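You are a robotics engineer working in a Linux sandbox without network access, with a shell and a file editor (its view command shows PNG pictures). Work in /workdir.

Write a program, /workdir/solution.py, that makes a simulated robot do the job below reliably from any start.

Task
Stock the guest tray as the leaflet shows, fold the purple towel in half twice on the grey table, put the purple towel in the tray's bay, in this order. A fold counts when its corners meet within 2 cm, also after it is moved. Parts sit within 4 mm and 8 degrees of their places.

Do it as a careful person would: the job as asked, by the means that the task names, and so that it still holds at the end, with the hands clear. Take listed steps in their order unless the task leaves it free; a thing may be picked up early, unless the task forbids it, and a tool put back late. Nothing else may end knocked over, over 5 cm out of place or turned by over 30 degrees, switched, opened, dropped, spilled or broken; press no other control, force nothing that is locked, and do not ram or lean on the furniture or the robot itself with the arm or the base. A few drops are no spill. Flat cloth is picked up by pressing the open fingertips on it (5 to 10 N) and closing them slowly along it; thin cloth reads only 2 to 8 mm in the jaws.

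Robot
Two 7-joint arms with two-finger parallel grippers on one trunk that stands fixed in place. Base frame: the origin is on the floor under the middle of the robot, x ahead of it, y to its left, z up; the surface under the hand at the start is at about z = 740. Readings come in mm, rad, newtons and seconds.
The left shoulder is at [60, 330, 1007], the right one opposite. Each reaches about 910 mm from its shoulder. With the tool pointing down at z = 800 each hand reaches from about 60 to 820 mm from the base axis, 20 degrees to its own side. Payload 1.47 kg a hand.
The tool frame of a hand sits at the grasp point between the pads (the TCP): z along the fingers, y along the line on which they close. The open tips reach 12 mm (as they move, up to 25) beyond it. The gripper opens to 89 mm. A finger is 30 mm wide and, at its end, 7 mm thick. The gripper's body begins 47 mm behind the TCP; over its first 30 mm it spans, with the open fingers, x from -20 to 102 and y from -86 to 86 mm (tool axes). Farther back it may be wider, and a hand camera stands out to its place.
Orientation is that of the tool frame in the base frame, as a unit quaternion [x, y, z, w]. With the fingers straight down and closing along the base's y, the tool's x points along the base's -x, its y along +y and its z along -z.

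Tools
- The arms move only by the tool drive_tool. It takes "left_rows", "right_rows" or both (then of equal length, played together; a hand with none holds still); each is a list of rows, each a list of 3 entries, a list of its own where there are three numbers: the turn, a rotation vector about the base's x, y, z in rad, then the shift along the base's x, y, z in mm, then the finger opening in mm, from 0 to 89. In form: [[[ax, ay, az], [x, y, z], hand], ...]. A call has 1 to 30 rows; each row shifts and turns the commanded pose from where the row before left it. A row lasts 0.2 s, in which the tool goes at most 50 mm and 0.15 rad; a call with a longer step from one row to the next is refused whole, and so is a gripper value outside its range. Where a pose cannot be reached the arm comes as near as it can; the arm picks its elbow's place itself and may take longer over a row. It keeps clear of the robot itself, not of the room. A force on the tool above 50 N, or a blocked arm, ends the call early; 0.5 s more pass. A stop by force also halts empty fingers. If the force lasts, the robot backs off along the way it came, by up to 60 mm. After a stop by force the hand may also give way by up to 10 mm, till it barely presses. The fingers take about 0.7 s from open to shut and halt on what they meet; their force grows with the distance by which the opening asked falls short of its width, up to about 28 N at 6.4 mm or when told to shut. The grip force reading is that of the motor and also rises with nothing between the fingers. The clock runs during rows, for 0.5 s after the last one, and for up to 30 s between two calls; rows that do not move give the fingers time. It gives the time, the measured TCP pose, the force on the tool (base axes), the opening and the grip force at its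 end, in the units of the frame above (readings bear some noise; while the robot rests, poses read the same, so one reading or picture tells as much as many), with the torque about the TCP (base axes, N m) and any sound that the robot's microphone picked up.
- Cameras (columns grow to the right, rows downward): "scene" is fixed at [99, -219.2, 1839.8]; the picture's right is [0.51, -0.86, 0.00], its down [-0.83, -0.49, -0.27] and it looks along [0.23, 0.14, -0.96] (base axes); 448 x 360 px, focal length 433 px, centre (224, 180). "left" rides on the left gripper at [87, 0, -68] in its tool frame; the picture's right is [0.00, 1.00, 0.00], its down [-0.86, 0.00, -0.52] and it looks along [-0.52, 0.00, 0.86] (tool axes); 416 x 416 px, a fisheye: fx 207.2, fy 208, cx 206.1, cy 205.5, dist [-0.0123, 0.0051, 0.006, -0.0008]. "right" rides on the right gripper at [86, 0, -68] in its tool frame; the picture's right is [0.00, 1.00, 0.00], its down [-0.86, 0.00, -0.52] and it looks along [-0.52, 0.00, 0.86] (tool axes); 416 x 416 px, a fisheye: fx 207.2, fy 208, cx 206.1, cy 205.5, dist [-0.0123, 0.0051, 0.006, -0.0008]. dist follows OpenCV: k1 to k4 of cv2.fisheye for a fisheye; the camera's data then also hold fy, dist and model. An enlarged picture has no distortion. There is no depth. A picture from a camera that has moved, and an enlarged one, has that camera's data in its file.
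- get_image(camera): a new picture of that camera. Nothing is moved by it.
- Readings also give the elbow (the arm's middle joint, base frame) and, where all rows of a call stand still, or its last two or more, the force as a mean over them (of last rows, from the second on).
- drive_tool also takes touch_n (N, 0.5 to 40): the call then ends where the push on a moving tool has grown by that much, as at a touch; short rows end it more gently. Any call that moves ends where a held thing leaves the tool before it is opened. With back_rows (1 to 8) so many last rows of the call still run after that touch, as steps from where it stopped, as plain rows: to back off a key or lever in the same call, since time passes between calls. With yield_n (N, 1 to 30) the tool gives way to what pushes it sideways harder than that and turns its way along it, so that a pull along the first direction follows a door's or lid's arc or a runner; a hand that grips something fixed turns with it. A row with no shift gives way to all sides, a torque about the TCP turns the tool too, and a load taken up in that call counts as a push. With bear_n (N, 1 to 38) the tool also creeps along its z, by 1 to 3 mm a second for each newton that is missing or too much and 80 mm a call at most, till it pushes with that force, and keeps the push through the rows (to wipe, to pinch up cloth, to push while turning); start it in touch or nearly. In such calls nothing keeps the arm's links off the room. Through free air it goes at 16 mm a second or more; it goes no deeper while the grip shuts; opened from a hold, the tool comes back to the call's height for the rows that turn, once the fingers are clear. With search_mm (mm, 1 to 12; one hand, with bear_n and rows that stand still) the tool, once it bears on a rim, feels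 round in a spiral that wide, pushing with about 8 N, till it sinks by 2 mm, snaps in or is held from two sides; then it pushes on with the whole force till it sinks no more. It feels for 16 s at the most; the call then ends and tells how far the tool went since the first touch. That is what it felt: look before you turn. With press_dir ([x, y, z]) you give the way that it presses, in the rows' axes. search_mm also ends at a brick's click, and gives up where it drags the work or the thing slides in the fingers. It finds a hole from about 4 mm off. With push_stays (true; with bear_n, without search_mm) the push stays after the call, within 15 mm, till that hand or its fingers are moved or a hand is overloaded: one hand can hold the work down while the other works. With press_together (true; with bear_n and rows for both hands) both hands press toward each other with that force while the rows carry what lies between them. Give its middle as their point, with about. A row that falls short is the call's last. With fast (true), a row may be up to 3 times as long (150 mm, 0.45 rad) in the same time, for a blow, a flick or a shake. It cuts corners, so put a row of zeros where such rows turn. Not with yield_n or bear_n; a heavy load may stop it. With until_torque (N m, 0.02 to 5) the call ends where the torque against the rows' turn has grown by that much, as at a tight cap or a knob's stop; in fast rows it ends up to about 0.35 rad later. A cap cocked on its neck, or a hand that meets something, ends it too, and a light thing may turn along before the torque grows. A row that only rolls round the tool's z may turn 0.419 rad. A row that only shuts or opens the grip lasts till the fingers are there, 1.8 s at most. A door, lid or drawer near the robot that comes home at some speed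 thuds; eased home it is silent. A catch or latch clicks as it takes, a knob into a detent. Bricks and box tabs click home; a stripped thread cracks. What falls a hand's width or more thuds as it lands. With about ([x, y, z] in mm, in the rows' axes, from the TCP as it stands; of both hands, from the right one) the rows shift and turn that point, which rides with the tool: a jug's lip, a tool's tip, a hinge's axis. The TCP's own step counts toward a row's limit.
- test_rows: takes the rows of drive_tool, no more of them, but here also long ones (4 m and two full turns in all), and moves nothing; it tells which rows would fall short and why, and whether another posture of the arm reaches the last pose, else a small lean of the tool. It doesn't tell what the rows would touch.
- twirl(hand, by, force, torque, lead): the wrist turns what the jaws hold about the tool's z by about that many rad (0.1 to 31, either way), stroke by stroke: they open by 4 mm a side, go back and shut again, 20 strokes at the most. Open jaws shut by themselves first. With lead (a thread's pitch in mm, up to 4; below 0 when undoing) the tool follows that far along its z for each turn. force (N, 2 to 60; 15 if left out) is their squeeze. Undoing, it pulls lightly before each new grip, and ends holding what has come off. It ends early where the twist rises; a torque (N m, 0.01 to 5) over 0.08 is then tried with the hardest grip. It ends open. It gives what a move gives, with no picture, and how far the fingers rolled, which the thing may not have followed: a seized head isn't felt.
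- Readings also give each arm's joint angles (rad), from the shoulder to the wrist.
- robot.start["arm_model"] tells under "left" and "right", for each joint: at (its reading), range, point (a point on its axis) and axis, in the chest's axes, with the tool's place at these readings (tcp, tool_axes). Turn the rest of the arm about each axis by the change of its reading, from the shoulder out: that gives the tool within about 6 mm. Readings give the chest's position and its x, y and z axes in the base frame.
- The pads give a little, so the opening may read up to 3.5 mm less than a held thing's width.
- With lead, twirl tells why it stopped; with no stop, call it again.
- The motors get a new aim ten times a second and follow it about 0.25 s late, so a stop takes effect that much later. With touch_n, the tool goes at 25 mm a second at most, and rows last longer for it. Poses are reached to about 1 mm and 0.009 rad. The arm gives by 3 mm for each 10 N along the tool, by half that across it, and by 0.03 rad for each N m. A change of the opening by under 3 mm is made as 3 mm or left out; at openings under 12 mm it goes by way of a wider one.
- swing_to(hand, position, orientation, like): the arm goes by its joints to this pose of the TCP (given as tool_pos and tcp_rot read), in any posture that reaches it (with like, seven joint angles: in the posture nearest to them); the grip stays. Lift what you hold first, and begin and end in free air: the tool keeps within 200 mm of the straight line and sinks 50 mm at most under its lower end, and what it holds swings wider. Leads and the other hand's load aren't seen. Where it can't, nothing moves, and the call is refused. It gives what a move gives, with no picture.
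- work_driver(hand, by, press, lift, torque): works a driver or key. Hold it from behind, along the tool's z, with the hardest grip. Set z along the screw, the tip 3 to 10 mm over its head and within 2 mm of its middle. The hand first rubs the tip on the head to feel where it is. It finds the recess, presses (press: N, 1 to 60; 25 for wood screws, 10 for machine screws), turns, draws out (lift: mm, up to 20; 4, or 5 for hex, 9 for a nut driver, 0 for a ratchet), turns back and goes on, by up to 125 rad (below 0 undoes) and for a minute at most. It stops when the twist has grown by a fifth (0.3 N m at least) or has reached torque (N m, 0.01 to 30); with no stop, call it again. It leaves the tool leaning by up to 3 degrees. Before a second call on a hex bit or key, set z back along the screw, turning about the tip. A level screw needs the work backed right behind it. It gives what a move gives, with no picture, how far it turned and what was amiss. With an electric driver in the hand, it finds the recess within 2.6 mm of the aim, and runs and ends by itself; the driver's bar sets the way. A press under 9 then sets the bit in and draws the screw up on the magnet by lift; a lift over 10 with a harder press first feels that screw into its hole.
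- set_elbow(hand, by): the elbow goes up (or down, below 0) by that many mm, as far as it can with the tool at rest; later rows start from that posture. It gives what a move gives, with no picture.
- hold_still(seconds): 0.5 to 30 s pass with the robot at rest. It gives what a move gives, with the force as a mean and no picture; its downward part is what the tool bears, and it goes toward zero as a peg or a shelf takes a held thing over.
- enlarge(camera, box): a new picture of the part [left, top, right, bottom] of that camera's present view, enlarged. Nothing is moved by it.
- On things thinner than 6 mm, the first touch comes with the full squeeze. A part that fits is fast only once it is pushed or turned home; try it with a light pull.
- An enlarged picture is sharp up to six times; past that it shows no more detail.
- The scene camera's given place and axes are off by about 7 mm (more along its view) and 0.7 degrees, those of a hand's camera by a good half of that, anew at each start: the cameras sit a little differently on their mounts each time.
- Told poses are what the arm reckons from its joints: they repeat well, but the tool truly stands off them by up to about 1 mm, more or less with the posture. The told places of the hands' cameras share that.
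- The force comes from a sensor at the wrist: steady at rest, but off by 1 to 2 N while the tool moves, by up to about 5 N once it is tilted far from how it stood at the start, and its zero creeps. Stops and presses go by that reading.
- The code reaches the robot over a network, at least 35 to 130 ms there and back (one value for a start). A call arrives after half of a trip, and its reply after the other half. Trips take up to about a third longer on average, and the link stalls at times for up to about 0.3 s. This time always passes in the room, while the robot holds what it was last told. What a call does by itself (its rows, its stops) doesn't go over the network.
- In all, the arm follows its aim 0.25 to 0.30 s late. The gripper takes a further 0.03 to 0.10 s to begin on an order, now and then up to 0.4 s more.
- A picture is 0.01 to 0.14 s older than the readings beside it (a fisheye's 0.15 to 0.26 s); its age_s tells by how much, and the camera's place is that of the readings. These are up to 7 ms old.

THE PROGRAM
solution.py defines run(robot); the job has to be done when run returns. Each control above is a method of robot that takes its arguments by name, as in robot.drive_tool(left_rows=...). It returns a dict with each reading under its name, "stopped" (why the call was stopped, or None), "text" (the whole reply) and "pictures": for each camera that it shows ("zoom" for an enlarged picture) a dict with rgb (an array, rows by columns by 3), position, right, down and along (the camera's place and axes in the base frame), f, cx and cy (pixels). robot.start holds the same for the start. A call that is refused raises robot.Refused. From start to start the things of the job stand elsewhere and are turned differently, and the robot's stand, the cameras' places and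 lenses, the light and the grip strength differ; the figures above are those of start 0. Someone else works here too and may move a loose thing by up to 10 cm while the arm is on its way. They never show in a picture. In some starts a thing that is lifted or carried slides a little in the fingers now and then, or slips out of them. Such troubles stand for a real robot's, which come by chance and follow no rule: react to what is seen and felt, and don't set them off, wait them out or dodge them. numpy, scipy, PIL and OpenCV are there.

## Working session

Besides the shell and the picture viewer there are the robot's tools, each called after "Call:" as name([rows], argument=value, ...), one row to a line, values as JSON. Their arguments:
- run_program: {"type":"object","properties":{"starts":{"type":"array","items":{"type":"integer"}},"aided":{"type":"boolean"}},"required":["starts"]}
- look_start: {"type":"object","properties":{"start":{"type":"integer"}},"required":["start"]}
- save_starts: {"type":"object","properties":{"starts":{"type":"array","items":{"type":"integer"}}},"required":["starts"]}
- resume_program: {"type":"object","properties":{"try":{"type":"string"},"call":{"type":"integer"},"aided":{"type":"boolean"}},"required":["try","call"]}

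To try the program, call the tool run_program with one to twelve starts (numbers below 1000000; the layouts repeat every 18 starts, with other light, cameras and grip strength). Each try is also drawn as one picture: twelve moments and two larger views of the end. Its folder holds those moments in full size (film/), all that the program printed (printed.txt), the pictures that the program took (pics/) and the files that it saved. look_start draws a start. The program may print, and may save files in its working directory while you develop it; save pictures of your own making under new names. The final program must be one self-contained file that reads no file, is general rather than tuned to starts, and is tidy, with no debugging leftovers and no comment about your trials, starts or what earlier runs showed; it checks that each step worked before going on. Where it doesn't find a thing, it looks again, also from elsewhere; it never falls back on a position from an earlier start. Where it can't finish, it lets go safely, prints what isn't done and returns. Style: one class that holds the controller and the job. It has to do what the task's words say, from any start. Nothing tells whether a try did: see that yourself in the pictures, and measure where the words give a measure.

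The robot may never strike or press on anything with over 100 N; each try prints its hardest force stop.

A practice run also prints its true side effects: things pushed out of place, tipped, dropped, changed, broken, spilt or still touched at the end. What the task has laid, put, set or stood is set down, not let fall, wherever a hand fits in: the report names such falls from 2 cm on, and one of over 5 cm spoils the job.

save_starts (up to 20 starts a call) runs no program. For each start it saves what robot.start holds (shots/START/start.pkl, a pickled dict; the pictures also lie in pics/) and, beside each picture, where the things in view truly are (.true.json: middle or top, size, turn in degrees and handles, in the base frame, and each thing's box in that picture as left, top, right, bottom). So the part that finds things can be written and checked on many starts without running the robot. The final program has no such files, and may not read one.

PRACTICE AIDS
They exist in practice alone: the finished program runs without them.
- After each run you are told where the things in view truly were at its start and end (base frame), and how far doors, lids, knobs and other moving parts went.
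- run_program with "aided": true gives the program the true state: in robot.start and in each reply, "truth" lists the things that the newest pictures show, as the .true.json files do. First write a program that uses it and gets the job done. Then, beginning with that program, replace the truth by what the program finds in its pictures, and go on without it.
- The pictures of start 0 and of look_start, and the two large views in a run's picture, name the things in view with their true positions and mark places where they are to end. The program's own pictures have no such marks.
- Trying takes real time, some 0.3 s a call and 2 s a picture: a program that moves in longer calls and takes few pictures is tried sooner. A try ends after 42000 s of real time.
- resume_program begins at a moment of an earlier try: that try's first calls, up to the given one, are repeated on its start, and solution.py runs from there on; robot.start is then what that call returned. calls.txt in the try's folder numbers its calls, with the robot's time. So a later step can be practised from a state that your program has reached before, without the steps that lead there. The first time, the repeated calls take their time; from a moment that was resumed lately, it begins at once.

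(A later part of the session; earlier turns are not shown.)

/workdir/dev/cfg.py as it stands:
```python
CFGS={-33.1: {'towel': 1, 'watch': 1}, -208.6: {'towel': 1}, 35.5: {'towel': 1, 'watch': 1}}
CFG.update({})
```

```bash
cd /workdir; cat src/d_find.py; cat src/d_plan.py
```

```text
def colour_map(view, name):
    """How much each pixel has the colour of a thing, from 0 to 1."""
    if name not in view.colours:
        hue, tolerance, saturation = COLOURS[name]
        light, a, b = np.moveaxis(view.lab, -1, 0)
        off = np.abs(wrap(np.arctan2(b, a) - np.radians(hue))) / np.radians(tolerance)
        vivid = np.hypot(a, b) / (light + 16) / saturation
        share = np.clip(2.5 - 2 * off, 0, 1) * np.clip(5 * vivid - 4.5, 0, 1) * (light > 4)
        view.colours[name] = share.astype(np.float32)
    return view.colours[name]


def mosaic(views, name, ground):
    """How much the points of a grid have the colour of a thing, as a mean over views."""
    total, count = 0, 0.2
    for view in views:
        pixels = project(view, ground)
        room = sample(view.room, pixels)
        total, count = total + room * sample(colour_map(view, name), pixels), count + room
    return total / count


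def peaks(scores, count, apart):
    """Layer, row and column of the best few separate maxima in a stack of score maps."""
    best, found = scores.max(0), []
    for _ in range(count):
        row, column = np.unravel_index(best.argmax(), best.shape)
        found.append((scores[:, row, column].argmax(), row, column))
        best[max(row - apart, 0):row + apart + 1, max(column - apart, 0):column + apart + 1] = -9
    return found


def spectra(stencils, shape):
    """Fourier transforms that slide centred stencils over a map of some shape."""
    half = stencils.shape[1] // 2
    padded = np.zeros((len(stencils), *(fft.next_fast_len(side + half + 1) for side in shape)), np.complex64)
    padded[:, :2 * half + 1, :2 * half + 1] = stencils
    return fft.fft2(np.roll(padded, (-half, -half), (1, 2))).conj()


def slide(transforms, field):
    spectrum = fft.fft2(field.astype(np.complex64), transforms.shape[1:])
    return np.array([fft.ifft2(spectrum * each)[:len(field), :field.shape[1]].real for each in transforms])


def outline_scores(points, directions, views, ground, yaws):
    """How well a level outline, at each yaw and place of a grid, meets edges that run its way."""
    cell = ground[0, 1, 0] - ground[0, 0, 0]
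    size = int(np.linalg.norm(points[:, :2], axis=1).max() / cell) + 2
    stencils = np.zeros((len(yaws), 2 * size + 1, 2 * size + 1), np.complex64)
    for stencil, spin in zip(stencils, np.exp(1j * yaws)):
        places = (points[:, 0] + 1j * points[:, 1]) * spin / cell + size * (1 + 1j)
        normals = 1j * (directions[:, 0] + 1j * directions[:, 1]) * spin
        np.add.at(stencil, (np.rint(places.imag).astype(int), np.rint(places.real).astype(int)), normals ** 2)
    transforms = spectra(stencils / len(points), ground.shape[:2])
    scores, cover = np.zeros((len(yaws), *ground.shape[:2]), np.float32), 0.7
    for view in views:
        pixels = project(view, ground)
        weight = sample(view.room, pixels) * np.clip(2.2 * unit(eye_pose(view)[:3, 3] - ground)[..., 2] - 0.9, 0, 1)
        down, across = np.gradient(sample(view.lab, pixels), axis=(0, 1))
        field = ((across + 1j * down) ** 2).sum(2)
        field = ndimage.gaussian_filter(field / (np.abs(field) + 1.2 ** 2) * weight, 0.7)
        for score, match in zip(scores, slide(transforms, field)):
            score += 0.25 * match + 0.75 * cv2.dilate(match, np.ones((5, 5), np.uint8))
        cover = cover + ndimage.uniform_filter(weight, size)
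    return scores / cover.astype(np.float32)


def beside(thing, points, margin):
    """Which points lie off the ground that a level thing covers."""
    return (np.abs(inward(thing.pose, points)) > thing.shape.half + margin)[..., :2].any(-1)


def outline_guesses(name, views, zone, skip):
    """Level poses within a zone, and not on the things to skip, at which a flat thing's outline shows."""
    shape = SHAPES[name]
    points, directions = outline(shape, np.array([0, 0, 5000.0]))
    top = 5 if name == "soap" else points[:, 2].max()
    middle = (points.max(0) + points.min(0)) * [0.5, 0.5, 0] + UP * top
    large = name in ("tray", "board")
    yaws = np.radians(np.arange(0, 360 if name == "tray" else 180, 3 if large else 6))
    ground = ground_grid(*zone, 3 if large else 2, TABLE + top + (0 if large else shape.half[2] + 7))
    scores = outline_scores(points - middle, directions, views, ground, yaws)
    if name in COLOURS:
        scores *= 0.2 + ndimage.uniform_filter(mosaic(views, name, ground), int(shape.half[1] / 2))
    for thing in skip:
        scores *= beside(thing, ground, 10)
    return [frame(ground[row, column], turn(UP * yaws[layer])) @ frame(-middle)
            for layer, row, column in peaks(scores, 3, 10)]


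def colour_guesses(name, views, zone):
    """Standing and lying poses within a zone that would fill a round thing with its colour."""
    radius = SHAPES[name].half[0]
    standing = np.mean([mosaic(views, name, ground_grid(*zone, 2, TABLE + z)) for z in (25, 45, 65, 85)], 0)
    ground = ground_grid(*zone, 2, TABLE + 4 + radius)
    flat = mosaic(views, name, ground)
    guesses = [frame([*ground[row, column, :2], TABLE + 48])
               for _, row, column in peaks(cv2.GaussianBlur(standing, (0, 0), radius / 4)[None], 2, 12)
               if standing[row, column] > 0.25]
    yaws = np.radians(np.arange(0, 180, 7.5))
    stencils = np.array([(np.abs(ground_grid((0, 0), 50, 2, 0) @ turn(UP * yaw)) < [41, radius, 1]).all(2)
                         for yaw in yaws])
    scores = slide(spectra(stencils / stencils.sum((1, 2), keepdims=True), flat.shape), flat)
    for layer, row, column in peaks(scores, 2, 25):
        if scores[layer, row, column] > 0.3:
            guesses += [frame(ground[row, column], turn(UP * yaws[layer]) @ turn([0, way * np.pi / 2, 0]))
                        for way in (-1, 1)]
    return guesses


def colour_share(thing, views, others):
    """The share of a thing's visible outside that has its colour."""
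    hits = count = 0
    for view in views:
        points, _ = outline(thing.shape, inward(thing.pose, eye_pose(view)[:3, 3]))
        points = outward(thing.pose, points)
        points = points[in_sight(view, points, thing, others)]
        if len(points):
            inside = project(view, 0.75 * points + 0.25 * thing.pose[:3, 3])
            hits, count = hits + sample(colour_map(view, thing.name), inside[None]).sum(), count + len(points)
    return hits / (count + 5)


def rating(thing, views, others):
    """How well a fitted thing agrees with the views; above SURE it is taken to be there."""
    if thing.name not in COLOURS:
        return thing.support
    return thing.support * min(1, colour_share(thing, views, others) / 0.6)


def refit(name, pose, views, others, reaches=(7, 5, 3, 2, 1.2), **options):
    """A thing fitted to the views from a first guess, with its rating."""
    thing, others = make_thing(name, pose), [other for other in others if other.name != name]
    options.setdefault("doubt", LEVEL_DOUBT if name in GROUNDS else FREE_DOUBT)
    fit([thing], views, others, reaches, **options)
    thing.rating = rating(thing, views, others)
    return thing


def refit_expected(name, pose, views, others, departures, **options):
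    """Like refit, for a part that is expected close to a pose but may have made one of some departures."""
    expected = refit(name, pose, views, others, (3, 2, 1.2, 1), **options)
    departed = max((refit(name, departure @ pose, views, others, **options) for departure in departures),
                   key=lambda thing: thing.rating)
    return departed if departed.rating > 1.12 * expected.rating else expected


def ground_height(points, things):
    """The height of the table, or of the board, towel or tray on it, under each of some points."""
    heights = np.full(len(points), TABLE)
    for ground in (thing for thing in things if thing.name in GROUNDS):
        for solid in ground.shape.blocks:
            over = (np.abs(inward(ground.pose, points) - solid[:3]) < solid[3:6])[:, :2].all(1)
            heights[over] = np.maximum(heights[over], TABLE + solid[2] + solid[5])
    return heights


def levelled(name, pose, others):
    """The nearest pose in which a part rests level on the ground under its middle."""
    axis, half = pose[:3, 2], SHAPES[name].half
    standing = abs(axis[2]) > 0.7
    rotation = turn(arc_between(axis, UP * np.sign(axis[2]) if standing else unit(axis * [1, 1, 0]))) @ pose[:3, :3]
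    height = ground_height(pose[None, :3, 3], others)[0] + (half[2] if standing else half[0] - 3 * (name == "mug"))
    return frame([*pose[:2, 3], height], rotation)


def refit_resting(name, pose, views, others):
    """Like refit, but a part is tried both level and leaning, as it does over the board's edge."""
    tries = [refit(name, pose, views, others)]
    level = levelled(name, tries[0].pose, others)
    if name in FLAT:
        tries += [refit(name, level @ frame(rotation=turn(lean)), views, others)
                  for lean in ([0.22, 0, 0], [-0.22, 0, 0], [0, 0.22, 0], [0, -0.22, 0])]
    best = max(tries, key=lambda thing: thing.rating)
    resting = refit(name, level, views, others, doubt=LEVEL_DOUBT)
    if resting.rating > 0.88 * best.rating:
        return resting
    points = outward(best.pose, surface_points(best.shape.blocks, 8))
    sunk = (ground_height(points, [other for other in others if other.name != "tray"]) - points[:, 2]).max()
    best.pose = shifted(best.pose, UP * np.clip(sunk - 1, 0, 4))
    return best


def find(name, views, zone, others, skip=()):
    """A thing as found within a zone (middle and reach), or None."""
    guesses = colour_guesses(name, views, zone) if name in ROUND else outline_guesses(name, views, zone, skip)
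    best = max((refit(name, guess, views, others) for guess in guesses), key=lambda thing: thing.rating, default=None)
    if best and name in PARTS:
        best = refit_resting(name, best.pose, views, others)
    return best if best and best.rating > SURE else None


def find_seats(tray, views):
    """Where the leaflet puts each part, in the tray's frame; a bottle goes into the ring of its colour."""
    def agreement(rings):
        return sum(mosaic(views, name, outward(tray.pose, circle(18, 25, *ring))[None]).mean()
                   for name, ring in zip(BOTTLES, rings))
    rings = max(permutations(RINGS), key=agreement)
    places = {**SEATS, **{name: (*ring, 48) for name, ring in zip(BOTTLES, rings)}}
    return {name: frame(place) for name, place in places.items()}


def find_leaflet(views, tray):
    """The leaflet, from where its cream and brown paper begins behind the other things."""
    ground, yaws = ground_grid((660, -100), (140, 520), 4, TABLE + 2), np.radians(np.arange(-20, 21, 2.0))
    paper = np.maximum(mosaic(views, "cream", ground), mosaic(views, "board", ground)) * beside(tray, ground, 30)
    x, y, _ = np.moveaxis(np.array([ground_grid((0, 0), 272, 4, 0) @ turn(UP * yaw) for yaw in yaws]), -1, 0)
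    stencils = 2.0 * ((x > 2) & (x < 40) & (np.abs(y) < 210)) - ((np.abs(x) < 40) & (np.abs(y) < 250))
    layer, row, column = peaks(slide(spectra(stencils, paper.shape), paper), 1, 1)[0]
    return make_thing("leaflet", frame([*ground[row, column, :2], TABLE], turn(UP * yaws[layer])))


def find_walls(views):
    """The walls beside the table, from where its grey gives way to cream on the left."""
    ground, surplus = ground_grid((500, 580), (160, 180), 4, TABLE), 0
    for view in views:
        pixels = project(view, ground)
        surplus = surplus + (sample(view.room, pixels) * (sample(colour_map(view, "cream"), pixels) - 0.6)).sum(1)
    return make_thing("walls", frame([500, ground[np.cumsum(surplus).argmin(), 0, 1], TABLE]))


def find_brink(views):
    """The x of the table's near edge, where the dark floor gives way to it."""
    ground = ground_grid((260, -100), (120, 400), 2, TABLE)
    total, count = 0, 0.1
    for view in views:
        pixels = project(view, ground)
        room = sample(view.room, pixels)
        total, count = total + room * sample(view.lab[..., 0], pixels), count + room
    light = np.median(total / count, 0)
    rise = np.diff(light[:-10]).argmax()
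    return ground[0, rise + (light[rise:] > 0.9 * light[rise + 8]).argmax(), 0]


def find_towel(views, height, yaw=None):
    """The towel with its size and corners (near left, near right, far right, far left), or None."""
    ground = ground_grid((450, -100), (300, 600), 2, TABLE + height)
    purple = cv2.morphologyEx((mosaic(views, "towel", ground) > 0.5).astype(np.uint8), cv2.MORPH_OPEN, np.ones((3, 3)))
    joined = cv2.morphologyEx(purple, cv2.MORPH_CLOSE, np.ones((23, 23)))
    borders, _ = cv2.findContours(joined, cv2.RETR_EXTERNAL, cv2.CHAIN_APPROX_NONE)
    border = max(borders, key=cv2.contourArea, default=None)
    if border is None or cv2.contourArea(border) < 800:
        return None
    points = ground[border[:, 0, 1], border[:, 0, 0]]
    yaw = wrap(4 * np.radians(cv2.minAreaRect(border)[2])) / 4 if yaw is None else yaw
    axes = frame(rotation=turn(UP * yaw))
    local, corners = inward(axes, points), []
    for diagonal in np.array([[-1, 1, 0], [-1, -1, 0], [1, -1, 0], [1, 1, 0]]):
        corner = local[(local @ diagonal).argmax()].copy()
        inside = (corner - local) * diagonal
        for axis in (0, 1):
            edge = (inside[:, axis] < 12) & (np.abs(inside[:, 1 - axis] - 32) < 20)
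            corner[axis] = local[edge, axis].mean() if edge.any() else corner[axis]
        corners.append(corner - 1.5 * diagonal)
    corners = outward(axes, corners)
    ahead = corners[2] + corners[3] - corners[0] - corners[1]
    towel = make_thing("towel", frame([*corners.mean(0)[:2], TABLE], turn(UP * heading(ahead))))
    towel.corners, towel.border = corners, points
    towel.size = np.ptp(inward(towel.pose, points), axis=0)[:2] - 4
    towel.rating = 4 * cv2.contourArea(border) / np.prod(towel.size + 4)
    return towel


# ---------------------------------------------------------------------------------------- planning

SHOULDERS = {"left": np.array([60.0, 330, 1007]), "right": np.array([60.0, -330, 1007])}
# Where the tools wait and where they look over the table from, and which way their cameras stand out.
PARKING = {"left": (300, 480, 60), "right": (340, -540, 0)}
SURVEY = {"left": ((400, 330, -90), (363, 400, 0), (363, 230, 0), (363, 60, 0), (400, 140, 90), (400, 350, 90)),
          "right": ((440, -150, 90), (430, -340, 90), (400, -400, 0), (430, -480, -90), (430, -300, -90),
                    (450, -100, -90))}
PARTS_ZONE = ((410, 240), (230, 400))
TRAY_ZONE = ((430, -400), (260, 340))
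TABLE_ZONE = ((430, -20), (260, 660))
# How far below its top a flat part is gripped.
GRIP_DEPTH = {"dish": 10, "rack": 5.5, "soap": 16}
# The height above the table that the fingertips keep over the rim round a flat part's seat.
TIP_FLOOR = {"dish": 26, "rack": 38.5, "soap": 38.5}
# The height above which nothing stands but the leaflet.
CLEAR = TABLE + 108


def pointing_down(position, camera_heading, lean=(0, 0, 0)):
    return frame(position, turn(lean) @ turn(UP * camera_heading) @ np.diag([1.0, -1, -1]))


def bearing(hand, position):
    return heading(position - SHOULDERS[hand])


def posture(hand, pose):
    """A tool's lean, and its swivel, which is 0 when the camera points away from the shoulder."""
    lean = arc_between(-UP, pose[:3, 2])
    return lean, wrap(heading(turn(-lean) @ pose[:3, 0]) - bearing(hand, pose[:3, 3]))


def glide(hand, start, end, count):
    """Poses on a straight line, turning the way round that the wrist allows."""
    (lean, swivel), (last_lean, last_swivel) = posture(hand, start), posture(hand, end)
    poses = []
    for share in np.linspace(0, 1, count + 1)[1:]:
        position = start[:3, 3] + share * (end - start)[:3, 3]
        poses.append(pointing_down(position, bearing(hand, position) + swivel + share * (last_swivel - swivel),
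                                   lean + share * (last_lean - lean)))
    return poses


def backed(pose, by):
    return pose @ frame(UP * -by)


def strain(hand, pose):
    """How awkward a tool pose is for an arm; infinite if it is plainly out of reach."""
    lean, swivel = posture(hand, pose)
    wrist = backed(pose, 250)[:3, 3] - SHOULDERS[hand]
    reach = np.hypot(*wrist[:2])
    if abs(swivel) > 2.75 or reach > 690 or np.linalg.norm(lean) > 1.3:
        return np.inf
    leaning_in = max(0, pose[:2, 2] @ wrist[:2] / reach)
    return ((swivel / 2.4) ** 4 + np.linalg.norm(lean) + 3 * lean @ lean + (max(0, reach - 620) / 50) ** 2
            + leaning_in * max(0, 450 - reach) / 25)


@lru_cache(None)
def gripper_points(opening):
    blocks = gripper_blocks(opening)
    return np.concatenate([surface_points(blocks[:4], 36), surface_points(blocks[4:], 16)])


def forearm_points(pose):
    """How far to either side the forearm may bulge out above a tool."""
    return backed(pose, 250)[:3, 3] + [[0, 125, 50], [0, -125, 50]]


def gaps(points, things):
    """The distance from each point to the nearest thing, as far as it is under 50 mm."""
    nearest = np.full(len(points), 50.0)
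    for thing in things:
        local = inward(thing.pose, points)
        near = (np.abs(local) < thing.shape.half + 50).all(1)
        nearest[near] = np.minimum(nearest[near], distance(thing.shape.blocks, local[near]))
    return nearest


def crowding(pose, opening, things):
    """How little room the gripper has at a pose; infinite if it would touch something."""
    local = gripper_points(round(opening))
    points, allowance = outward(pose, local), 5 * (local[:, 2] < -20)
    if gaps(forearm_points(pose), things).min() < 0:
        return np.inf
    floor = np.minimum(points[:, 2] - TABLE, gaps(points, [thing for thing in things if thing.name in GROUNDS]))
    side = (gaps(points, [thing for thing in things if thing.name not in GROUNDS]) - allowance / 2).min()
    if (floor - allowance).min() < 1 or side < 1.5:
        return np.inf
    return 4 * max(0, 1 - side / 14) ** 2


def grip(point, closing, down, pitch, width, depth):
    """A tool pose, pitched about its closing line, whose fingers shut on a width and reach past a point."""
    approach = turn(closing * pitch) @ down
    reach = (depth - 15 * abs(np.sin(pitch))) / np.cos(pitch)
    rotation = np.c_[np.cross(closing, approach), closing, approach]
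    return frame(point + approach * (reach - fingertip(width)), rotation)


def grips(thing):
    """Ways to take a part as it lies: the tool's pose, the width met and how poor the hold is."""
    pose, half, found = thing.pose, thing.shape.half, []
    if thing.name in FLAT:
        for axis, way, aside, pitch, share in product((1, 0), (1, -1), (0, 9, -9), (0, 0.2, -0.2), (1, 0.7)):
            point, width = outward(pose, UP * half[2]) + aside * pose[:3, 1 - axis], 2 * half[axis]
            if width < 76:
                take = grip(point, way * pose[:3, axis], -pose[:3, 2], pitch, width, share * GRIP_DEPTH[thing.name])
                found.append((take, width, 0.08 * abs(aside) + 8 * abs(pitch) + 8 * (1 - share)))
    elif pose[2, 2] > 0.7:
        point, width = outward(pose, UP * (26 if thing.name == "mug" else 14)), 2 * half[0]
        for yaw, pitch in product(np.radians(np.arange(0, 360, 15)), (0, 0.4, -0.4)):
            closing = unit(np.cross(pose[:3, 2], turn(UP * yaw)[0]))
            found.append((grip(point, closing, -pose[:3, 2], pitch, width, 11 + 12 * abs(pitch)), width, 0))
    else:
        point, width = outward(pose, UP * 8), 2 * half[0]
        for pitch, way in product((-0.35, 0, 0.35, 0.6, 0.8, 1.0), (1, -1)):
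            closing = way * unit(np.cross(UP, pose[:3, 2]))
            found.append((grip(point, closing, -UP, way * pitch, width, min(half[0] - 3.5, 20)), width, 0))
    return found


def turns_of(name, pose, alike=True):
    """A pose turned about its upright; if alike, only as the part's symmetry makes it look the same."""
    step = 180 if alike and name in FLAT else 15
    return [pose @ frame(rotation=turn(UP * yaw)) for yaw in np.radians(np.arange(0, 360, step))]


def nearest_turn(name, goal, pose):
    """Of the poses that a part's symmetry makes the same as a goal, the one nearest to a pose."""
    if name in FLAT:
        return min(turns_of(name, goal), key=lambda each: np.linalg.norm(turn_between(pose, each)))
    return frame(goal[:3, 3], turn(arc_between(pose[:3, 2], goal[:3, 2])) @ pose[:3, :3])


def misfit(name, pose, goal):
    """How far a part is from a goal, sideways, in height and in angle, its symmetry set aside."""
    error = (pose - goal)[:3, 3]
    angle = np.linalg.norm(turn_between(pose, nearest_turn(name, goal, pose)))
    return np.array([np.hypot(*error[:2]), abs(error[2]), angle])


def free_spots(name, things):
    """A few standing poses for a part on clear ground that both hands reach, the best first."""
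    half = SHAPES[name].half
    under = circle(np.hypot(*half[:2]) + 4, TABLE + 15)
    standing = [thing for thing in things if thing.name not in ("board", "towel")]
    rated, spots = [], []
    for x, y in product(range(330, 511, 15), range(-150, 261, 15)):
        heights = ground_height(under + [x, y, 0], things) - TABLE
        room = gaps(under + [x, y, 0], standing).min()
        reach = max(np.hypot(x - shoulder[0], y - shoulder[1]) for shoulder in SHOULDERS.values())
        if np.ptp(heights) < (5 if name in FLAT else 1) and heights.max() < 10 and room > 10 and reach < 660:
            cost = (np.ptp(heights) / 2 + (heights.max() == 4) * (1 if name in FLAT else 3) + (50 - room) / 10
                    + np.hypot(x - 390, y - 60) / 120)
            rated.append((cost, (x, y, TABLE + heights.max() + half[2])))
    for _, place in sorted(rated):
        if len(spots) < 4 and all(np.linalg.norm(spot[:3, 3] - place) > 50 for spot in spots):
            spots.append(frame(place))
    return spots


def placings(plan, place, others, direct):
    """Ways to set down in its seat, or at a free spot, what a hand holds as planned, the best first.

    A round part that is held too squarely from the side to be stood up is laid down again.
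    """
    options, goals, extra = [], turns_of(plan.name, place, direct), 0 if direct else 4
    if direct and plan.name in FLAT:
        others = [other for other in others if other.name not in FLAT]
    if not direct and plan.name in ROUND and plan.hold[2, 2] > -0.3:
        lying = levelled(plan.name, frame(place[:3, 3], pointing_down(UP, 0)[:3, :3] @ plan.hold[:3, :3]), others)
        goals, extra = [frame(lying[:3, 3], goal[:3, :3] @ lying[:3, :3]) for goal in goals], 14
    for goal in sorted(goals, key=lambda goal: strain(plan.hand, goal @ inverse(plan.hold)))[:16]:
        put = goal @ inverse(plan.hold)
        cost = strain(plan.hand, put) + 0.15 * abs(posture(plan.hand, put)[1] - posture(plan.hand, plan.take)[1])
        if np.isfinite(cost):
            cost += crowding(shifted(put, UP * 3), plan.width + 8, others)
        if np.isfinite(cost):
            cost += plan.cost + extra
            options.append(SimpleNamespace(**{**vars(plan), "cost": cost, "goal": goal, "put": put, "direct": direct}))
    return sorted(options, key=lambda option: option.cost)


def takings(hand, thing, others):
    """Ways for a hand to take a part, the best first."""
    options, grounds = [], [other for other in others if other.name in GROUNDS]
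    for take, width, cost in grips(thing):
        cost += strain(hand, take)
        if np.isfinite(cost):
            cost, slack = min((cost + crowding(take, width + slack, others) + (16 - slack) / 6, slack)
                              for slack in (16, 10))
        if np.isfinite(cost) and np.isfinite(crowding(shifted(take, UP), width, grounds)):
            options.append(SimpleNamespace(name=thing.name, hand=hand, cost=cost, take=take, width=width,
                                           opening=width + slack, hold=inverse(take) @ thing.pose))
    return sorted(options, key=lambda option: option.cost)


def raised(pose, plan=None):
    """A tool pose, lifted if need be until the gripper and what it holds pass over everything."""
    points = gripper_points(50)
    if plan:
        points = np.r_[points, outward(plan.hold, box_corners(SHAPES[plan.name].half))]
    return shifted(pose, UP * max(0, CLEAR - outward(pose, points)[:, 2].min()))


def route(hand, start, end, plan=None):
    """Poses that lead up, across and down from one pose to another."""
    across = glide(hand, raised(start, plan), raised(end, plan), 5)
    return [raised(pose, plan) for pose in (start, *across)] + [end]
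```

```bash
cd /workdir; cat mk.py dev/debug.py; cat dev/lib0.py dev/cl.py dev/e13.py; ls runs | tail -20
```

```text
import pickle,subprocess
def mk(cfgs={},default={}):
    D={}
    for n,c in cfgs.items():
        p=pickle.load(open('/workdir/shots/%d/start.pkl'%n,'rb'))['pictures']['scene']['position']; k=round(float(p[0]+p[1]),1); assert k not in D; D[k]=c
    open('/workdir/dev/cfg.py','w').write('CFGS=%r\nCFG.update(%r)\n'%(D,default))
    subprocess.run(['/workdir/build.sh','dev/debug.py','dev/cfg.py']); print(list(cfgs))


# ---- dev only
import pickle, time, traceback, builtins
def log(*a):
    with open('out.txt','a') as f: builtins.print(*a,file=f)
np.set_printoptions(precision=1,suppress=True,linewidth=200)
NAMES={'dish':'white soap dish','rack':'bamboo soap rack','soap':'orange guest soap','mug':'blue tooth mug','green':'green guest bottle','pink':'pink guest bottle','yellow':'yellow guest bottle','tray':'bamboo guest tray','board':'toiletries board','towel':'purple towel','leaflet':'guest tray leaflet'}
def fk(m,q):
    P=np.array(m['point'],float); A=np.array(m['axis'],float)
    for i in range(7):
        r=turn(A[i]*(q[i]-m['at'][i])); P[i+1:]=(P[i+1:]-P[i])@r.T+P[i]; A[i+1:]=A[i+1:]@r.T
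    return P,A
class Spy:
    elbow=wrist=0
    def __init__(s,robot): s.r=robot; s.start=robot.start; s.Refused=robot.Refused; s.calls=0; s.truth={}; s.pics=0
    def __getattr__(s,k):
        def call(**a):
            s.calls+=1; r=getattr(s.r,k)(**a); s.last=r
            if k in('get_image','enlarge'):
                T=r.get('truth') or []; T=T['things'] if isinstance(T,dict) else T
                s.truth={t['name']:t for t in T} if k=='get_image' and a['camera']=='scene' else {**s.truth,**{t['name']:t for t in T}}
            if 'left_joint angles' in r:
                P,A=fk(s.start['arm_model']['left'],r['left_joint angles']); e=max((P[3]+150*A[3])[1],0); w=(P[5]+120*A[5])[1]
                s.elbow=max(s.elbow,e); s.wrist=max(s.wrist,w)
            if r.get('stopped'): log('      stop:',r['stopped'][:70])
            if k=='test_rows' and 'every row' not in r['text']: log('      test:',r['text'][:150])
            if 'sound' in r and r['sound']: log('      sound:',r['sound'])
            return r
        return call
class Debug(GuestTrayJob):
    depth=0
    def look(s,hand,*a,**k):
        v=super().look(hand,*a,**k); r=s.robot
        pickle.dump(dict(n=r.pics,hand=hand,picture=next(iter(r.last['pictures'].values())),tool=v.tool,width=s.width(hand),correction=v.camera.correction.copy(),grey=v.camera.grey,
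                         things={n:t.pose for n,t in s.things.items()},truth=dict(r.truth),clock=s.reading['clock']),open('views.pkl','ab'))
        r.pics+=1; return v
    def note(s,t):
        super().note(t); s.tell(t)
    def tell(s,t):
        T=s.robot.truth.get(NAMES.get(t.name)); e=''
        if T and t.name=='towel': e='size %s '%t.size+('err %s'%(t.corners-T['own_corners'])[:,:2].round().astype(int).tolist() if t.size[0]>260 else 'c0 err %s '%(t.corners[0]-T['own_corners'][0])[:2]+s.stack())
        elif T and t.name=='leaflet': e='err %s'%(t.pose[:2,3]-T['centre'][:2]+[96.5,0])
        elif T: e='err %s tilt %.0f/%s yaw %.1f'%((t.pose[:3,3]-T['centre'])[:3 if t.name in PARTS else 2],np.degrees(np.arccos(min(1,t.pose[2,2]))),T['tilt'],(np.degrees(heading(t.pose[:3,0]))-T['yaw']+90)%180-90 if t.name not in ROUND else 0)
        log('    pic%d %s %s yaw %.0f r%.2f'%(s.robot.pics-1,t.name,t.pose[:3,3],np.degrees(heading(t.pose[:3,0])),t.rating),e)
        pickle.dump(dict(n=s.robot.pics-1,name=t.name,pose=t.pose),open('notes.pkl','ab'))
    def stack(s):
        T=s.robot.truth.get('purple towel')
        if not T: return ''
        c=np.array(T['own_corners']); m=np.array(T['centre']); g=m-c.mean(0); sp=np.linalg.norm((c[:,None]-c[None])[...,:2],axis=2).max()
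        an=heading(g)+np.arctan2(61,86) if sp<100 else heading(c[0]-c[1])-np.pi/2; L=(c-c[0])@turn(UP*an)
        if sp>100: return 'HALF left %s right %s top %d'%((L[3]-L[0]).round(),(L[2]-L[1]).round(),T['top_z']-740)
        out=' '.join('%3d,%3d,%2d'%(*L[i,:2],c[i,2]-740) for i in(0,3,2,1))+' top %d SPREAD %.0f at %s %.0fdeg'%(T['top_z']-740,sp,c[0,:2],np.degrees(an))
        tr=s.things['tray'].pose
        if abs(inward(tr,m)[:2]).max()<140: out+=' BAY mid %s c0 %s turn %.0f'%(inward(tr,m).round(),inward(tr,c[0]).round(),np.degrees(wrap(an-heading(tr[:3,0])+np.pi/2)))
        return out
    def compare(s,seen,corners):
        log('    compare',None if seen is None else (seen.corners-s.things['towel'].corners)[corners,:2].round().tolist()); super().compare(seen,corners)
    def check_hold(s,hands,n):
        log('    hold',[(s.width(h),s.reading[h+'_grip_force'],round(s.pose(h)[2,3])) for h in hands]); super().check_hold(hands,n)
    def stock_tray(s):
        if not CFG.get('towel'): super().stock_tray()
    def lower(s,goal,entry,direct):
        if direct and CFG.get('offset') and s.load.name in('dish',*ROUND) and s.load.name not in CFG: CFG[s.load.name]=1; goal=shifted(goal,goal[:3,1]*CFG['offset'])
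        return super().lower(goal,entry,direct)
    def feel(s,h):
        p=s.pose(h); super().feel(h); log('    FEEL',(s.pose(h)-p)[:3,3],s.reading['stopped'],s.reading['text'][:300].replace('\n',' '))
    def lay(s,h,path):
        if not CFG.get('watch'): return super().lay(h,path)
        for p in path:
            s.drive({h:[p]},step=20); s.look(h); T=s.robot.truth['purple towel']; tr=s.things['tray'].pose
            log('    lay tips',inward(tr,backed(s.pose(h),-25)[:3,3]).round(),'corners',inward(tr,T['own_corners']).round().tolist(),'mid',inward(tr,T['centre']).round())
    def prepare(s):
        super().prepare()
        for n in('tray','board'): s.tell(s.things[n])
        for h in HANDS: log('   cam',h,s.cameras[h].correction[:3,3],1e3*Rotation.from_matrix(s.cameras[h].correction[:3,:3]).as_rotvec())
    def plan(s,*a):
        p=super().plan(*a)
        if p: log('   plan',p.name,p.hand,'direct' if p.direct else p.goal[:3,3],'cost %.1f w%.0f/%.0f'%(p.cost,p.width,p.opening),'lean/swivel',np.array([[np.linalg.norm(posture(p.hand,q)[0]),posture(p.hand,q)[1]] for q in(p.take,p.put)]).ravel())
        return p
    def set_grip(s,h,o):
        super().set_grip(h,o); log('    grip %.0f -> %.1f %.0fN'%(o,s.width(h),s.reading[h+'_grip_force']),s.pose(h)[:3,3],'F',s.reading[h+'_ft_force'])
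    def measure_load(s,*a):
        old=s.load.hold; super().measure_load(*a)
        log('    hold change',(s.load.hold-old)[:3,3],np.degrees(turn_between(old,s.load.hold)))
    def drive(s,paths,*a,**k):
        r=super().drive(paths,*a,**k)
        if 'touch_n' in k or k.get('step')==10:
            for h,p in paths.items(): log('    ','touch' if 'touch_n' in k else 'servo',r,(s.pose(h)-p[-1])[:3,3],1e3*turn_between(p[-1],s.pose(h)),'F',s.reading[h+'_ft_force'])
        return r
    def check(s,h,n):
        super().check(h,n); log('    misfit',misfit(n,s.things[n].pose,s.seat(n))*[1,1,57.3],n in s.seated)
def traced(name):
    f=getattr(Debug,name)
    def g(s,*a,**k):
        log('%s%s %s [t%.0f c%d cpu%.0f]'%(' '*s.depth,name,' '.join(str(x) for x in a if isinstance(x,(str,bool,int))),s.reading['clock'],s.robot.calls,time.process_time())); s.depth+=1
        try: return f(s,*a,**k)
        except Exception as e:
            if not hasattr(e,'told'): e.told=1; log('  !! TROUBLE',repr(e)[:200])
            raise
        finally: s.depth-=1
    setattr(Debug,name,g)
for name in 'prepare stock pick put search let_go swing feel fold_towel stow_towel arrange_towel drag fold_near fold_left carry_towel pinch release look_at_towel'.split():
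    if hasattr(Debug,name): traced(name)
CFG={}
def run(robot):
    CFG.update(CFGS.get(round(float(robot.start['pictures']['scene']['position'][0]+robot.start['pictures']['scene']['position'][1]),1),{})); CARRY.update(CFG.get('carry',{})); log('CFG',CFG)
    job=Debug(Spy(robot))
    try: job.work()
    except Exception: log(traceback.format_exc()); builtins.print('CRASH')
    log('END t%.0f calls %d pics %d cpu %.0f'%(job.reading['clock'],job.robot.calls,job.robot.pics,time.process_time()),'left bulges %.0f %.0f'%(job.robot.elbow,job.robot.wrist))
import numpy as np, pickle, time
from scipy.spatial.transform import Rotation as Rot
from PIL import Image
R0=np.diag([-1.,1,-1])
def down(yaw,pitch=0,roll=0):
    return Rot.from_euler('z',yaw).as_matrix()@R0@Rot.from_euler('y',pitch).as_matrix()@Rot.from_euler('x',roll).as_matrix()
class B:
    def __init__(s,robot):
        s.r=robot; s.st=dict(robot.start); s.op={h:min(89,s.st[h+'_gripper_width']+0.2) for h in('left','right')}; s.n=0; s.log=[]
    def up(s,r):
        s.st.update(r)
        if r.get('stopped'): print('STOP',r['stopped'])
        return r
    def pos(s,h): return np.array(s.st[h+'_tool_pos'],float)
    def rot(s,h): return Rot.from_quat(s.st[h+'_tcp_rot']).as_matrix()
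    def rows(s,h,way,n=None,v=45,w=0.14):
        p,R=s.pos(h),s.rot(h); out=[]
        for k,(q,Q,o) in enumerate(way):
            q=p if q is None else np.array(q,float); Q=R if Q is None else Q
            if o is not None: s.op[h]=o
            rv=Rot.from_matrix(Q@R.T).as_rotvec()
            m=n[k] if n else max(1,int(np.ceil(max(np.linalg.norm(q-p)/v,np.linalg.norm(rv)/w))))
            out+=[[list(rv/m),list((q-p)/m),float(s.op[h])]]*m; p,R=q,Q
        return out
    def play(s,rows,**k):
        n=len(next(iter(rows.values())))
        for i in range(0,n,30):
            r=s.up(s.r.drive_tool(**{h+'_rows':v[i:i+30] for h,v in rows.items()},**k))
            if r['stopped']: break
        return r
    def go(s,h,p=None,R=None,o=None,v=45,**k): return s.play({h:s.rows(h,[(p,R,o)],v=v)},**k)
    def both(s,ways,v=45,**k):
        n=None
        for h,w in ways.items():
            p,R=s.pos(h),s.rot(h); m=[]
            for q,Q,o in w:
                q=p if q is None else np.array(q,float); Q=R if Q is None else Q
                m.append(max(1,int(np.ceil(max(np.linalg.norm(q-p)/v,np.linalg.norm(Rot.from_matrix(Q@R.T).as_rotvec())/0.14))))); p,R=q,Q
            n=m if n is None else list(np.maximum(n,m))
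        return s.play({h:s.rows(h,w,n=[int(x) for x in n]) for h,w in ways.items()},**k)
    def pic(s,c,box=None,tag=''):
        r=s.r.get_image(camera=c) if box is None else s.r.enlarge(camera=c,box=[int(b) for b in box])
        p=dict(next(iter(r['pictures'].values())))
        p['truth']=r.get('truth'); p['cam']=c; p['tag']=tag
        for h in('left','right'): p[h+'_T']=(s.pos(h),s.rot(h),s.st[h+'_gripper_width'])
        s.log.append(p); Image.fromarray(p['rgb']).save(f'p{s.n:02d}_{tag}.png'); s.n+=1
        pickle.dump(s.log,open('log.pkl','wb')); return p
    def px(s,h,X):
        c=np.array([87,0,-68.]); al=np.array([-0.5185,0,0.8551]); ri=np.array([0,1.,0]); dn=np.cross(al,ri)
        d=(np.atleast_2d(X)-s.pos(h))@s.rot(h)-c; x,y,z=d@ri,d@dn,d@al
        r=np.hypot(x,y)+1e-9; t=np.arctan2(r,z); return np.c_[206+207*t*x/r,205.5+208*t*y/r]
    def zoom(s,h,X,rad,tag=''):
        X=np.array(X,float); u=s.px(h,[X+[a*rad,b*rad,0] for a,b in((1,0),(-1,0),(0,1),(0,-1))])
        lo,hi=u.min(0),u.max(0); c=(lo+hi)/2; e=(hi-lo).max()/2
        return s.pic(h,np.clip([c[0]-e,c[1]-e,c[0]+e,c[1]+e],0,416),tag)
    def truth(s,name,p=None):
        T=(p or s.st)['truth']; T=T['things'] if isinstance(T,dict) else T
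        return next((t for t in T if t['name']==name),None)
    def say(s,h,t=''): print(t,h,s.st['clock'],s.pos(h),'F',s.st[h+'_ft_force'],'w',s.st[h+'_gripper_width'],s.st[h+'_grip_force'])
def tip(o): return float(np.interp(o,[0,15,28,44,56,70,89],[24.6,25.2,25.1,23.7,22,18.8,12.5]))
def corners(b):
    r=b.r.get_image(camera='scene'); t=b.truth('purple towel',r)
    print('towel',None if t is None else (np.array(t['own_corners']).astype(int).tolist(),t['top_z'],t['lies_open']))
    return None if t is None else np.array(t['own_corners'])
def pinch(b,hs,o,force=7,n=12):
    b.play({h:[[[0,0,0],[0,0,-2],o]]*12 for h in hs},touch_n=2) if len(hs)==1 else None
    rows=[[[0,0,0],[0,0,0],o]]*5+[[[0,0,0],[0,0,0],float(x)] for x in np.linspace(o,0,n+1)[1:]]+[[[0,0,0],[0,0,0],0]]*3
    r=b.play({h:rows for h in hs},bear_n=force)
    for h in hs: b.op[h]=0; b.say(h,'pinched')
import builtins
def print(*a):
    with open('out.txt','a') as f: builtins.print(*a,file=f)
np.set_printoptions(precision=0,suppress=True)
Z=np.array([0,0,1.])
def unit(v): v=np.array(v,float); return v/np.linalg.norm(v)
def flat(v): return unit([v[0],v[1],0])
def facing(d,yaw0):
    a=np.arctan2(d[1],d[0])-np.pi/2
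    return a+np.pi*np.round((yaw0-a)/np.pi)
def look(b):
    for c in ('scene','right','left'):
        t=b.truth('purple towel',b.r.get_image(camera=c))
        if t: return np.array(t['own_corners']),t
def stack(b,tag):
    c,t=look(b); m=np.array(t['centre']); g=m-c.mean(0)
    an=np.arctan2(g[1],g[0])+np.arctan2(61,86); a=np.array([np.cos(an),np.sin(an),0]); l=np.cross(Z,a); D=c[:,None]-c[None]
    print('%-7s'%tag,' '.join('%3d,%3d,%2d'%((x-c[0])@a,(x-c[0])@l,x[2]-740) for x in c[[0,3,2,1]]),'top %d'%(t['top_z']-740),'SPREAD %.0f'%np.linalg.norm(D[...,:2],axis=2).max(),'at',c[0][:2],'%.0f deg'%np.degrees(an))
    return c,a,l,m
def leaned(d,lam,yaw0):
    return Rot.from_rotvec(np.cross(d,Z)*lam).as_matrix()@down(facing(d,yaw0))
def tcp(inner,d,lam,o):
    z=d*np.sin(lam)-Z*np.cos(lam); y=d*np.cos(lam)+Z*np.sin(lam)
    return inner-y*o/2-z*tip(o)
def innertip(b,h,d):
    R=b.rot(h); y=R[:,1]*np.sign(R[:,1]@d); o=b.st[h+'_gripper_width']
    return b.pos(h)+R[:,2]*tip(o)+y*o/2
def tips(b,h): return b.pos(h)+b.rot(h)[:,2]*25
def sweep(d,lam,os,z=None):
    P=[tcp(Z*(0 if z is None else z(o)),d,lam,o) for o in os]
    return [[[0,0,0],list(q-p),float(o)] for p,q,o in zip(P,P[1:],os[1:])]
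def pinch(b,E,d,Y,dist,lam,top,shut,F=7):
    o=min(89,(dist+10)/np.cos(lam)); z=max(top+3,746+o*np.sin(lam))
    P={h:np.r_[(E[h]+d*dist)[:2],z] for h in E}
    b.both({h:[(tcp(P[h]+Z*60,d,lam,o),leaned(d,lam,Y[h]),o)] for h in E})
    b.both({h:[(tcp(P[h],d,lam,o),None,o)] for h in E},v=25)
    b.play({h:[[[0,0,0],[0,0,0],o]]*7+sweep(d,lam,np.linspace(o,shut,9))+[[[0,0,0],[0,0,0],0]]*2 for h in E},bear_n=F)
    for h in E: b.op[h]=0; print('  pinch w',b.st[h+'_gripper_width'],b.st[h+'_grip_force'],innertip(b,h,d)-P[h]*[1,1,0])
def release(b,hs,d,lam,o,floor):
    rows={}
    for h in hs:
        zi=innertip(b,h,d)[2]; w=b.st[h+'_gripper_width']
        rows[h]=sweep(d,lam,np.linspace(w,o,7),lambda x:max(0,floor+(x+7)*np.sin(lam)-zi) if x>w else 0); b.op[h]=o
    b.play(rows); b.both({h:[(b.pos(h)+Z*25,None,None),(b.pos(h)+Z*90,None,None)] for h in hs},v=25)
def arc(b,ends,d,Y,l0,l1,height,t0=0,t1=1,n=10,S=None):
    ways={}; S=S or {h:tips(b,h) for h in ends}
    for h,e in ends.items():
        s=S[h]; w=[]
        for t in np.linspace(0,1,n+1)[1:]:
            if not t0+1e-6<t<=t1+1e-6: continue
            Q=leaned(d,l0+(-l1-l0)*t,Y[h])
            p=s+(e-s)*(1-np.cos(np.pi*t))/2+[0,0,height*np.sin(np.pi*t)]
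            w.append((p-Q[:,2]*25,Q,None))
        ways[h]=w
    b.both(ways,v=30)
    if t1==1: print('  tip err',[tips(b,h)-ends[h] for h in ends])
    return S
def home(b,h,p,yaw,q7):
    b.up(b.r.swing_to(hand=h,position=list(map(float,p)),orientation=list(Rot.from_matrix(down(yaw)).as_quat()),like=[0.5,-0.2,-0.2,2.1,0,1.2,q7]))
KEYS=[97.2, -17.2, 237.0, 71.3, 112.6, 23.9, 118.0, 49.9, 170.1, 5.2, 111.5]
def folds(b,lean1=0.1,H1=95,g1=35,s2=75,g2=48,lean2=0.4,H2=70,over=8,sh=8,ax=0):
    Y={'left':1.5*np.pi,'right':-1.5*np.pi}
    home(b,'left',[430,195,1000],Y['left'],1.9); home(b,'right',[430,-195,1000],Y['right'],1.9)
    c,_=look(b); a=flat(c[2]+c[3]-c[0]-c[1]); l=np.cross(Z,a)
    P={'left':c[0]+a*70-l*40,'right':c[1]+a*70+l*40}
    b.both({h:[(np.r_[P[h][:2],860],None,20),(np.r_[P[h][:2],747+25],None,None)] for h in P})
    b.play({h:[[[0,0,0],[0,0,0],20]]*4+[[[0,0,0],[-8,-8,0],20]]*3 for h in P},bear_n=4)
    b.both({h:[(b.pos(h)+[0,0,80],None,None)] for h in P})
    c,_=look(b); a=flat(c[2]+c[3]-c[0]-c[1]); l=np.cross(Z,a)
    pinch(b,{'left':c[3]-l*25,'right':c[2]+l*25},-a,Y,g1,0,746,7)
    c,_=look(b); z=757
    E=lambda c:{'left':np.r_[(c[0]-l*(25-sh)+a*(g1+8))[:2],z],'right':np.r_[(c[1]+l*(25+sh)+a*(g1+8))[:2],z]}
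    S=arc(b,E(c),-a,Y,0,lean1,H1,0,0.7); c,_=look(b); arc(b,E(c),-a,Y,0,lean1,H1,0.7,1,S=S)
    release(b,Y,a,lean1,g1+12,747)
    print('  q',np.array([b.st[h+'_joint angles'] for h in Y]).round(1).tolist())
    b.both({h:[(b.pos(h)+[80,0,40],down(Y[h]),None)] for h in Y})
    b.both({'left':[([450,380,1000],down(Y['left']),None)],'right':[([380,-200,900],down(-np.pi),50)]})
    c,t=look(b); print('FOLD1',np.array([(c[3]-c[0])@a,(c[3]-c[0])@l,c[3][2]-740]),np.array([(c[2]-c[1])@a,(c[2]-c[1])@l,c[2][2]-740]),'top',t['top_z']-740,c[0]); b.pic('right',[56,80,356,380],'fold1')
    h='right'; Y={h:-np.pi}; l=flat(c[0]-c[1]); a=np.cross(l,Z)
    pinch(b,{h:c[1]+a*s2},l,Y,g2,0.1,754,9)
    c,_=look(b)
    E=lambda c:{h:np.r_[(c[0]+a*(s2+ax)-l*(g2-over))[:2],770]}
    S=arc(b,E(c),l,Y,0.1,lean2,H2,0,0.7); c,_=look(b); arc(b,E(c),l,Y,0.1,lean2,H2,0.7,1,S=S)
    release(b,Y,-l,lean2,g2+20,754)
    b.go(h,np.r_[(c[0]+a*60-l*60)[:2],880],down(-np.pi)); b.pic(h,[56,80,356,380],'fold2')
    return stack(b,'FOLD2')
def carry(b,S,s,dist,lam,lam2,drag,tag,dx=0):
    c,a,l,m=S; h='right'; d=l; e=m+a*(s-86)-l*59; Y={h:-np.pi}; L=122-dist; Lb=L+22
    pinch(b,{h:e},d,Y,dist,lam,769,18); p=tips(b,h)
    def W(u,z,ln):
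        R=leaned(d,ln,Y[h]); return (p+d*u+Z*z-R[:,2]*25,R,None)
    b.both({h:[W(L*0.2,L*0.6,lam),W(L*0.7,Lb+5,(lam+lam2)/2),W(L*0.9,Lb+35,lam2)]},v=20); print('  w',b.st[h+'_gripper_width']); b.pic(h,[56,80,356,380],tag+'lift')
    p=p+a*dx
    b.both({h:[W(L+drag+10,Lb+30,lam2),W(L+drag+5,Lb+12,lam2),W(0.55*L+drag*0.6,0.72*Lb,lam2),W(0.2*L+drag*0.3,0.35*Lb,(lam+lam2)/2),W(0,3,lam)]},v=20)
    release(b,Y,d,lam,min(89,(dist+14)/np.cos(lam)),742)
    b.go(h,np.r_[m[:2],880],down(-np.pi)); b.pic(h,[56,80,356,380],tag+'end')
    return stack(b,tag)
def carry2(b,S,kind,s,dist,lam,tag,shift,pat=False,drag=0):
    c,a,l,m=S; h='right'; left=((c-m)@l).max()+2; near=((c-m)@a).min()-1
    if kind=='open': d=-l; e=m+a*(near+s)+l*left; L=122-dist; Y={h:-np.pi}
    if kind=='spine': d=l; e=m+a*(s-86)-l*59; L=122-dist; Y={h:-np.pi}
    if kind=='near': d=a; e=m+a*near+l*(left-s); L=172-dist; Y={h:-1.5*np.pi}
    Lb=L+22
    pinch(b,{h:e},d,Y,dist,lam,769,17); p=tips(b,h)
    def W(u,z):
        R=leaned(d,lam,Y[h]); return (p+d*u+Z*z-R[:,2]*25,R,None)
    b.both({h:[W(L*0.2,L*0.6),W(L*0.7,Lb+5),W(L*0.9,Lb+45)]},v=20); print('  w',b.st[h+'_gripper_width']); b.pic(h,[56,80,356,380],tag+'lift')
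    c,t=look(b); print('  hang',(np.array(list(c)+[t['centre']])-tips(b,h)).round().astype(int).tolist())
    p=p+shift
    b.both({h:[W(L-4+drag,Lb+39),W(L-4+drag,Lb+12),W(0.69*L+0.6*drag,0.72*Lb),W(0.27*L+0.3*drag,0.35*Lb),W(0,3)]},v=20)
    release(b,Y,d,lam,min(89,(dist+12)/np.cos(lam)),742)
    b.go(h,np.r_[(m+shift)[:2],880],down(-np.pi)); b.pic(h,[56,80,356,380],tag+'end')
    S=stack(b,tag)
    if pat:
        c,a,l,m=S
        b.go(h,np.r_[(m-a*40)[:2],790],down(facing(l,-np.pi)),70); b.play({h:[[[0,0,0],[0,0,0],70]]*10},bear_n=5); b.go(h,np.r_[m[:2],880]); S=stack(b,tag+'pat')
    return S
def run(robot):
    b=B(robot); k=KEYS.index(round(float(b.st['pictures']['scene']['position'][0]),1)); t0=time.time()
    C=[('open',30,35,.25),('open',30,45,.22),('open',30,55,.2),('open',50,45,.22),('open',20,45,.22),('open',75,45,.22),('near',30,45,.22),('near',60,45,.22),('spine',20,58,.25),('spine',32,52,.25),('spine',32,58,.25)][k]
    print(C,k==10)
    S=folds(b,sh=10,lean2=0.3)
    for tag in 'ABC': S=carry2(b,S,*C,tag,np.array([30.,-25,0])*(tag=='A'),k==10)
    print('t',int(time.time()-t0))
020_start1
020_start2
021_start0
021_start1
021_start6
022_start0
023_start1
023_start17
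023_start5
024_start107
024_start125
024_start143
024_start161
024_start17
024_start179
024_start197
024_start35
024_start53
024_start71
024_start89
```

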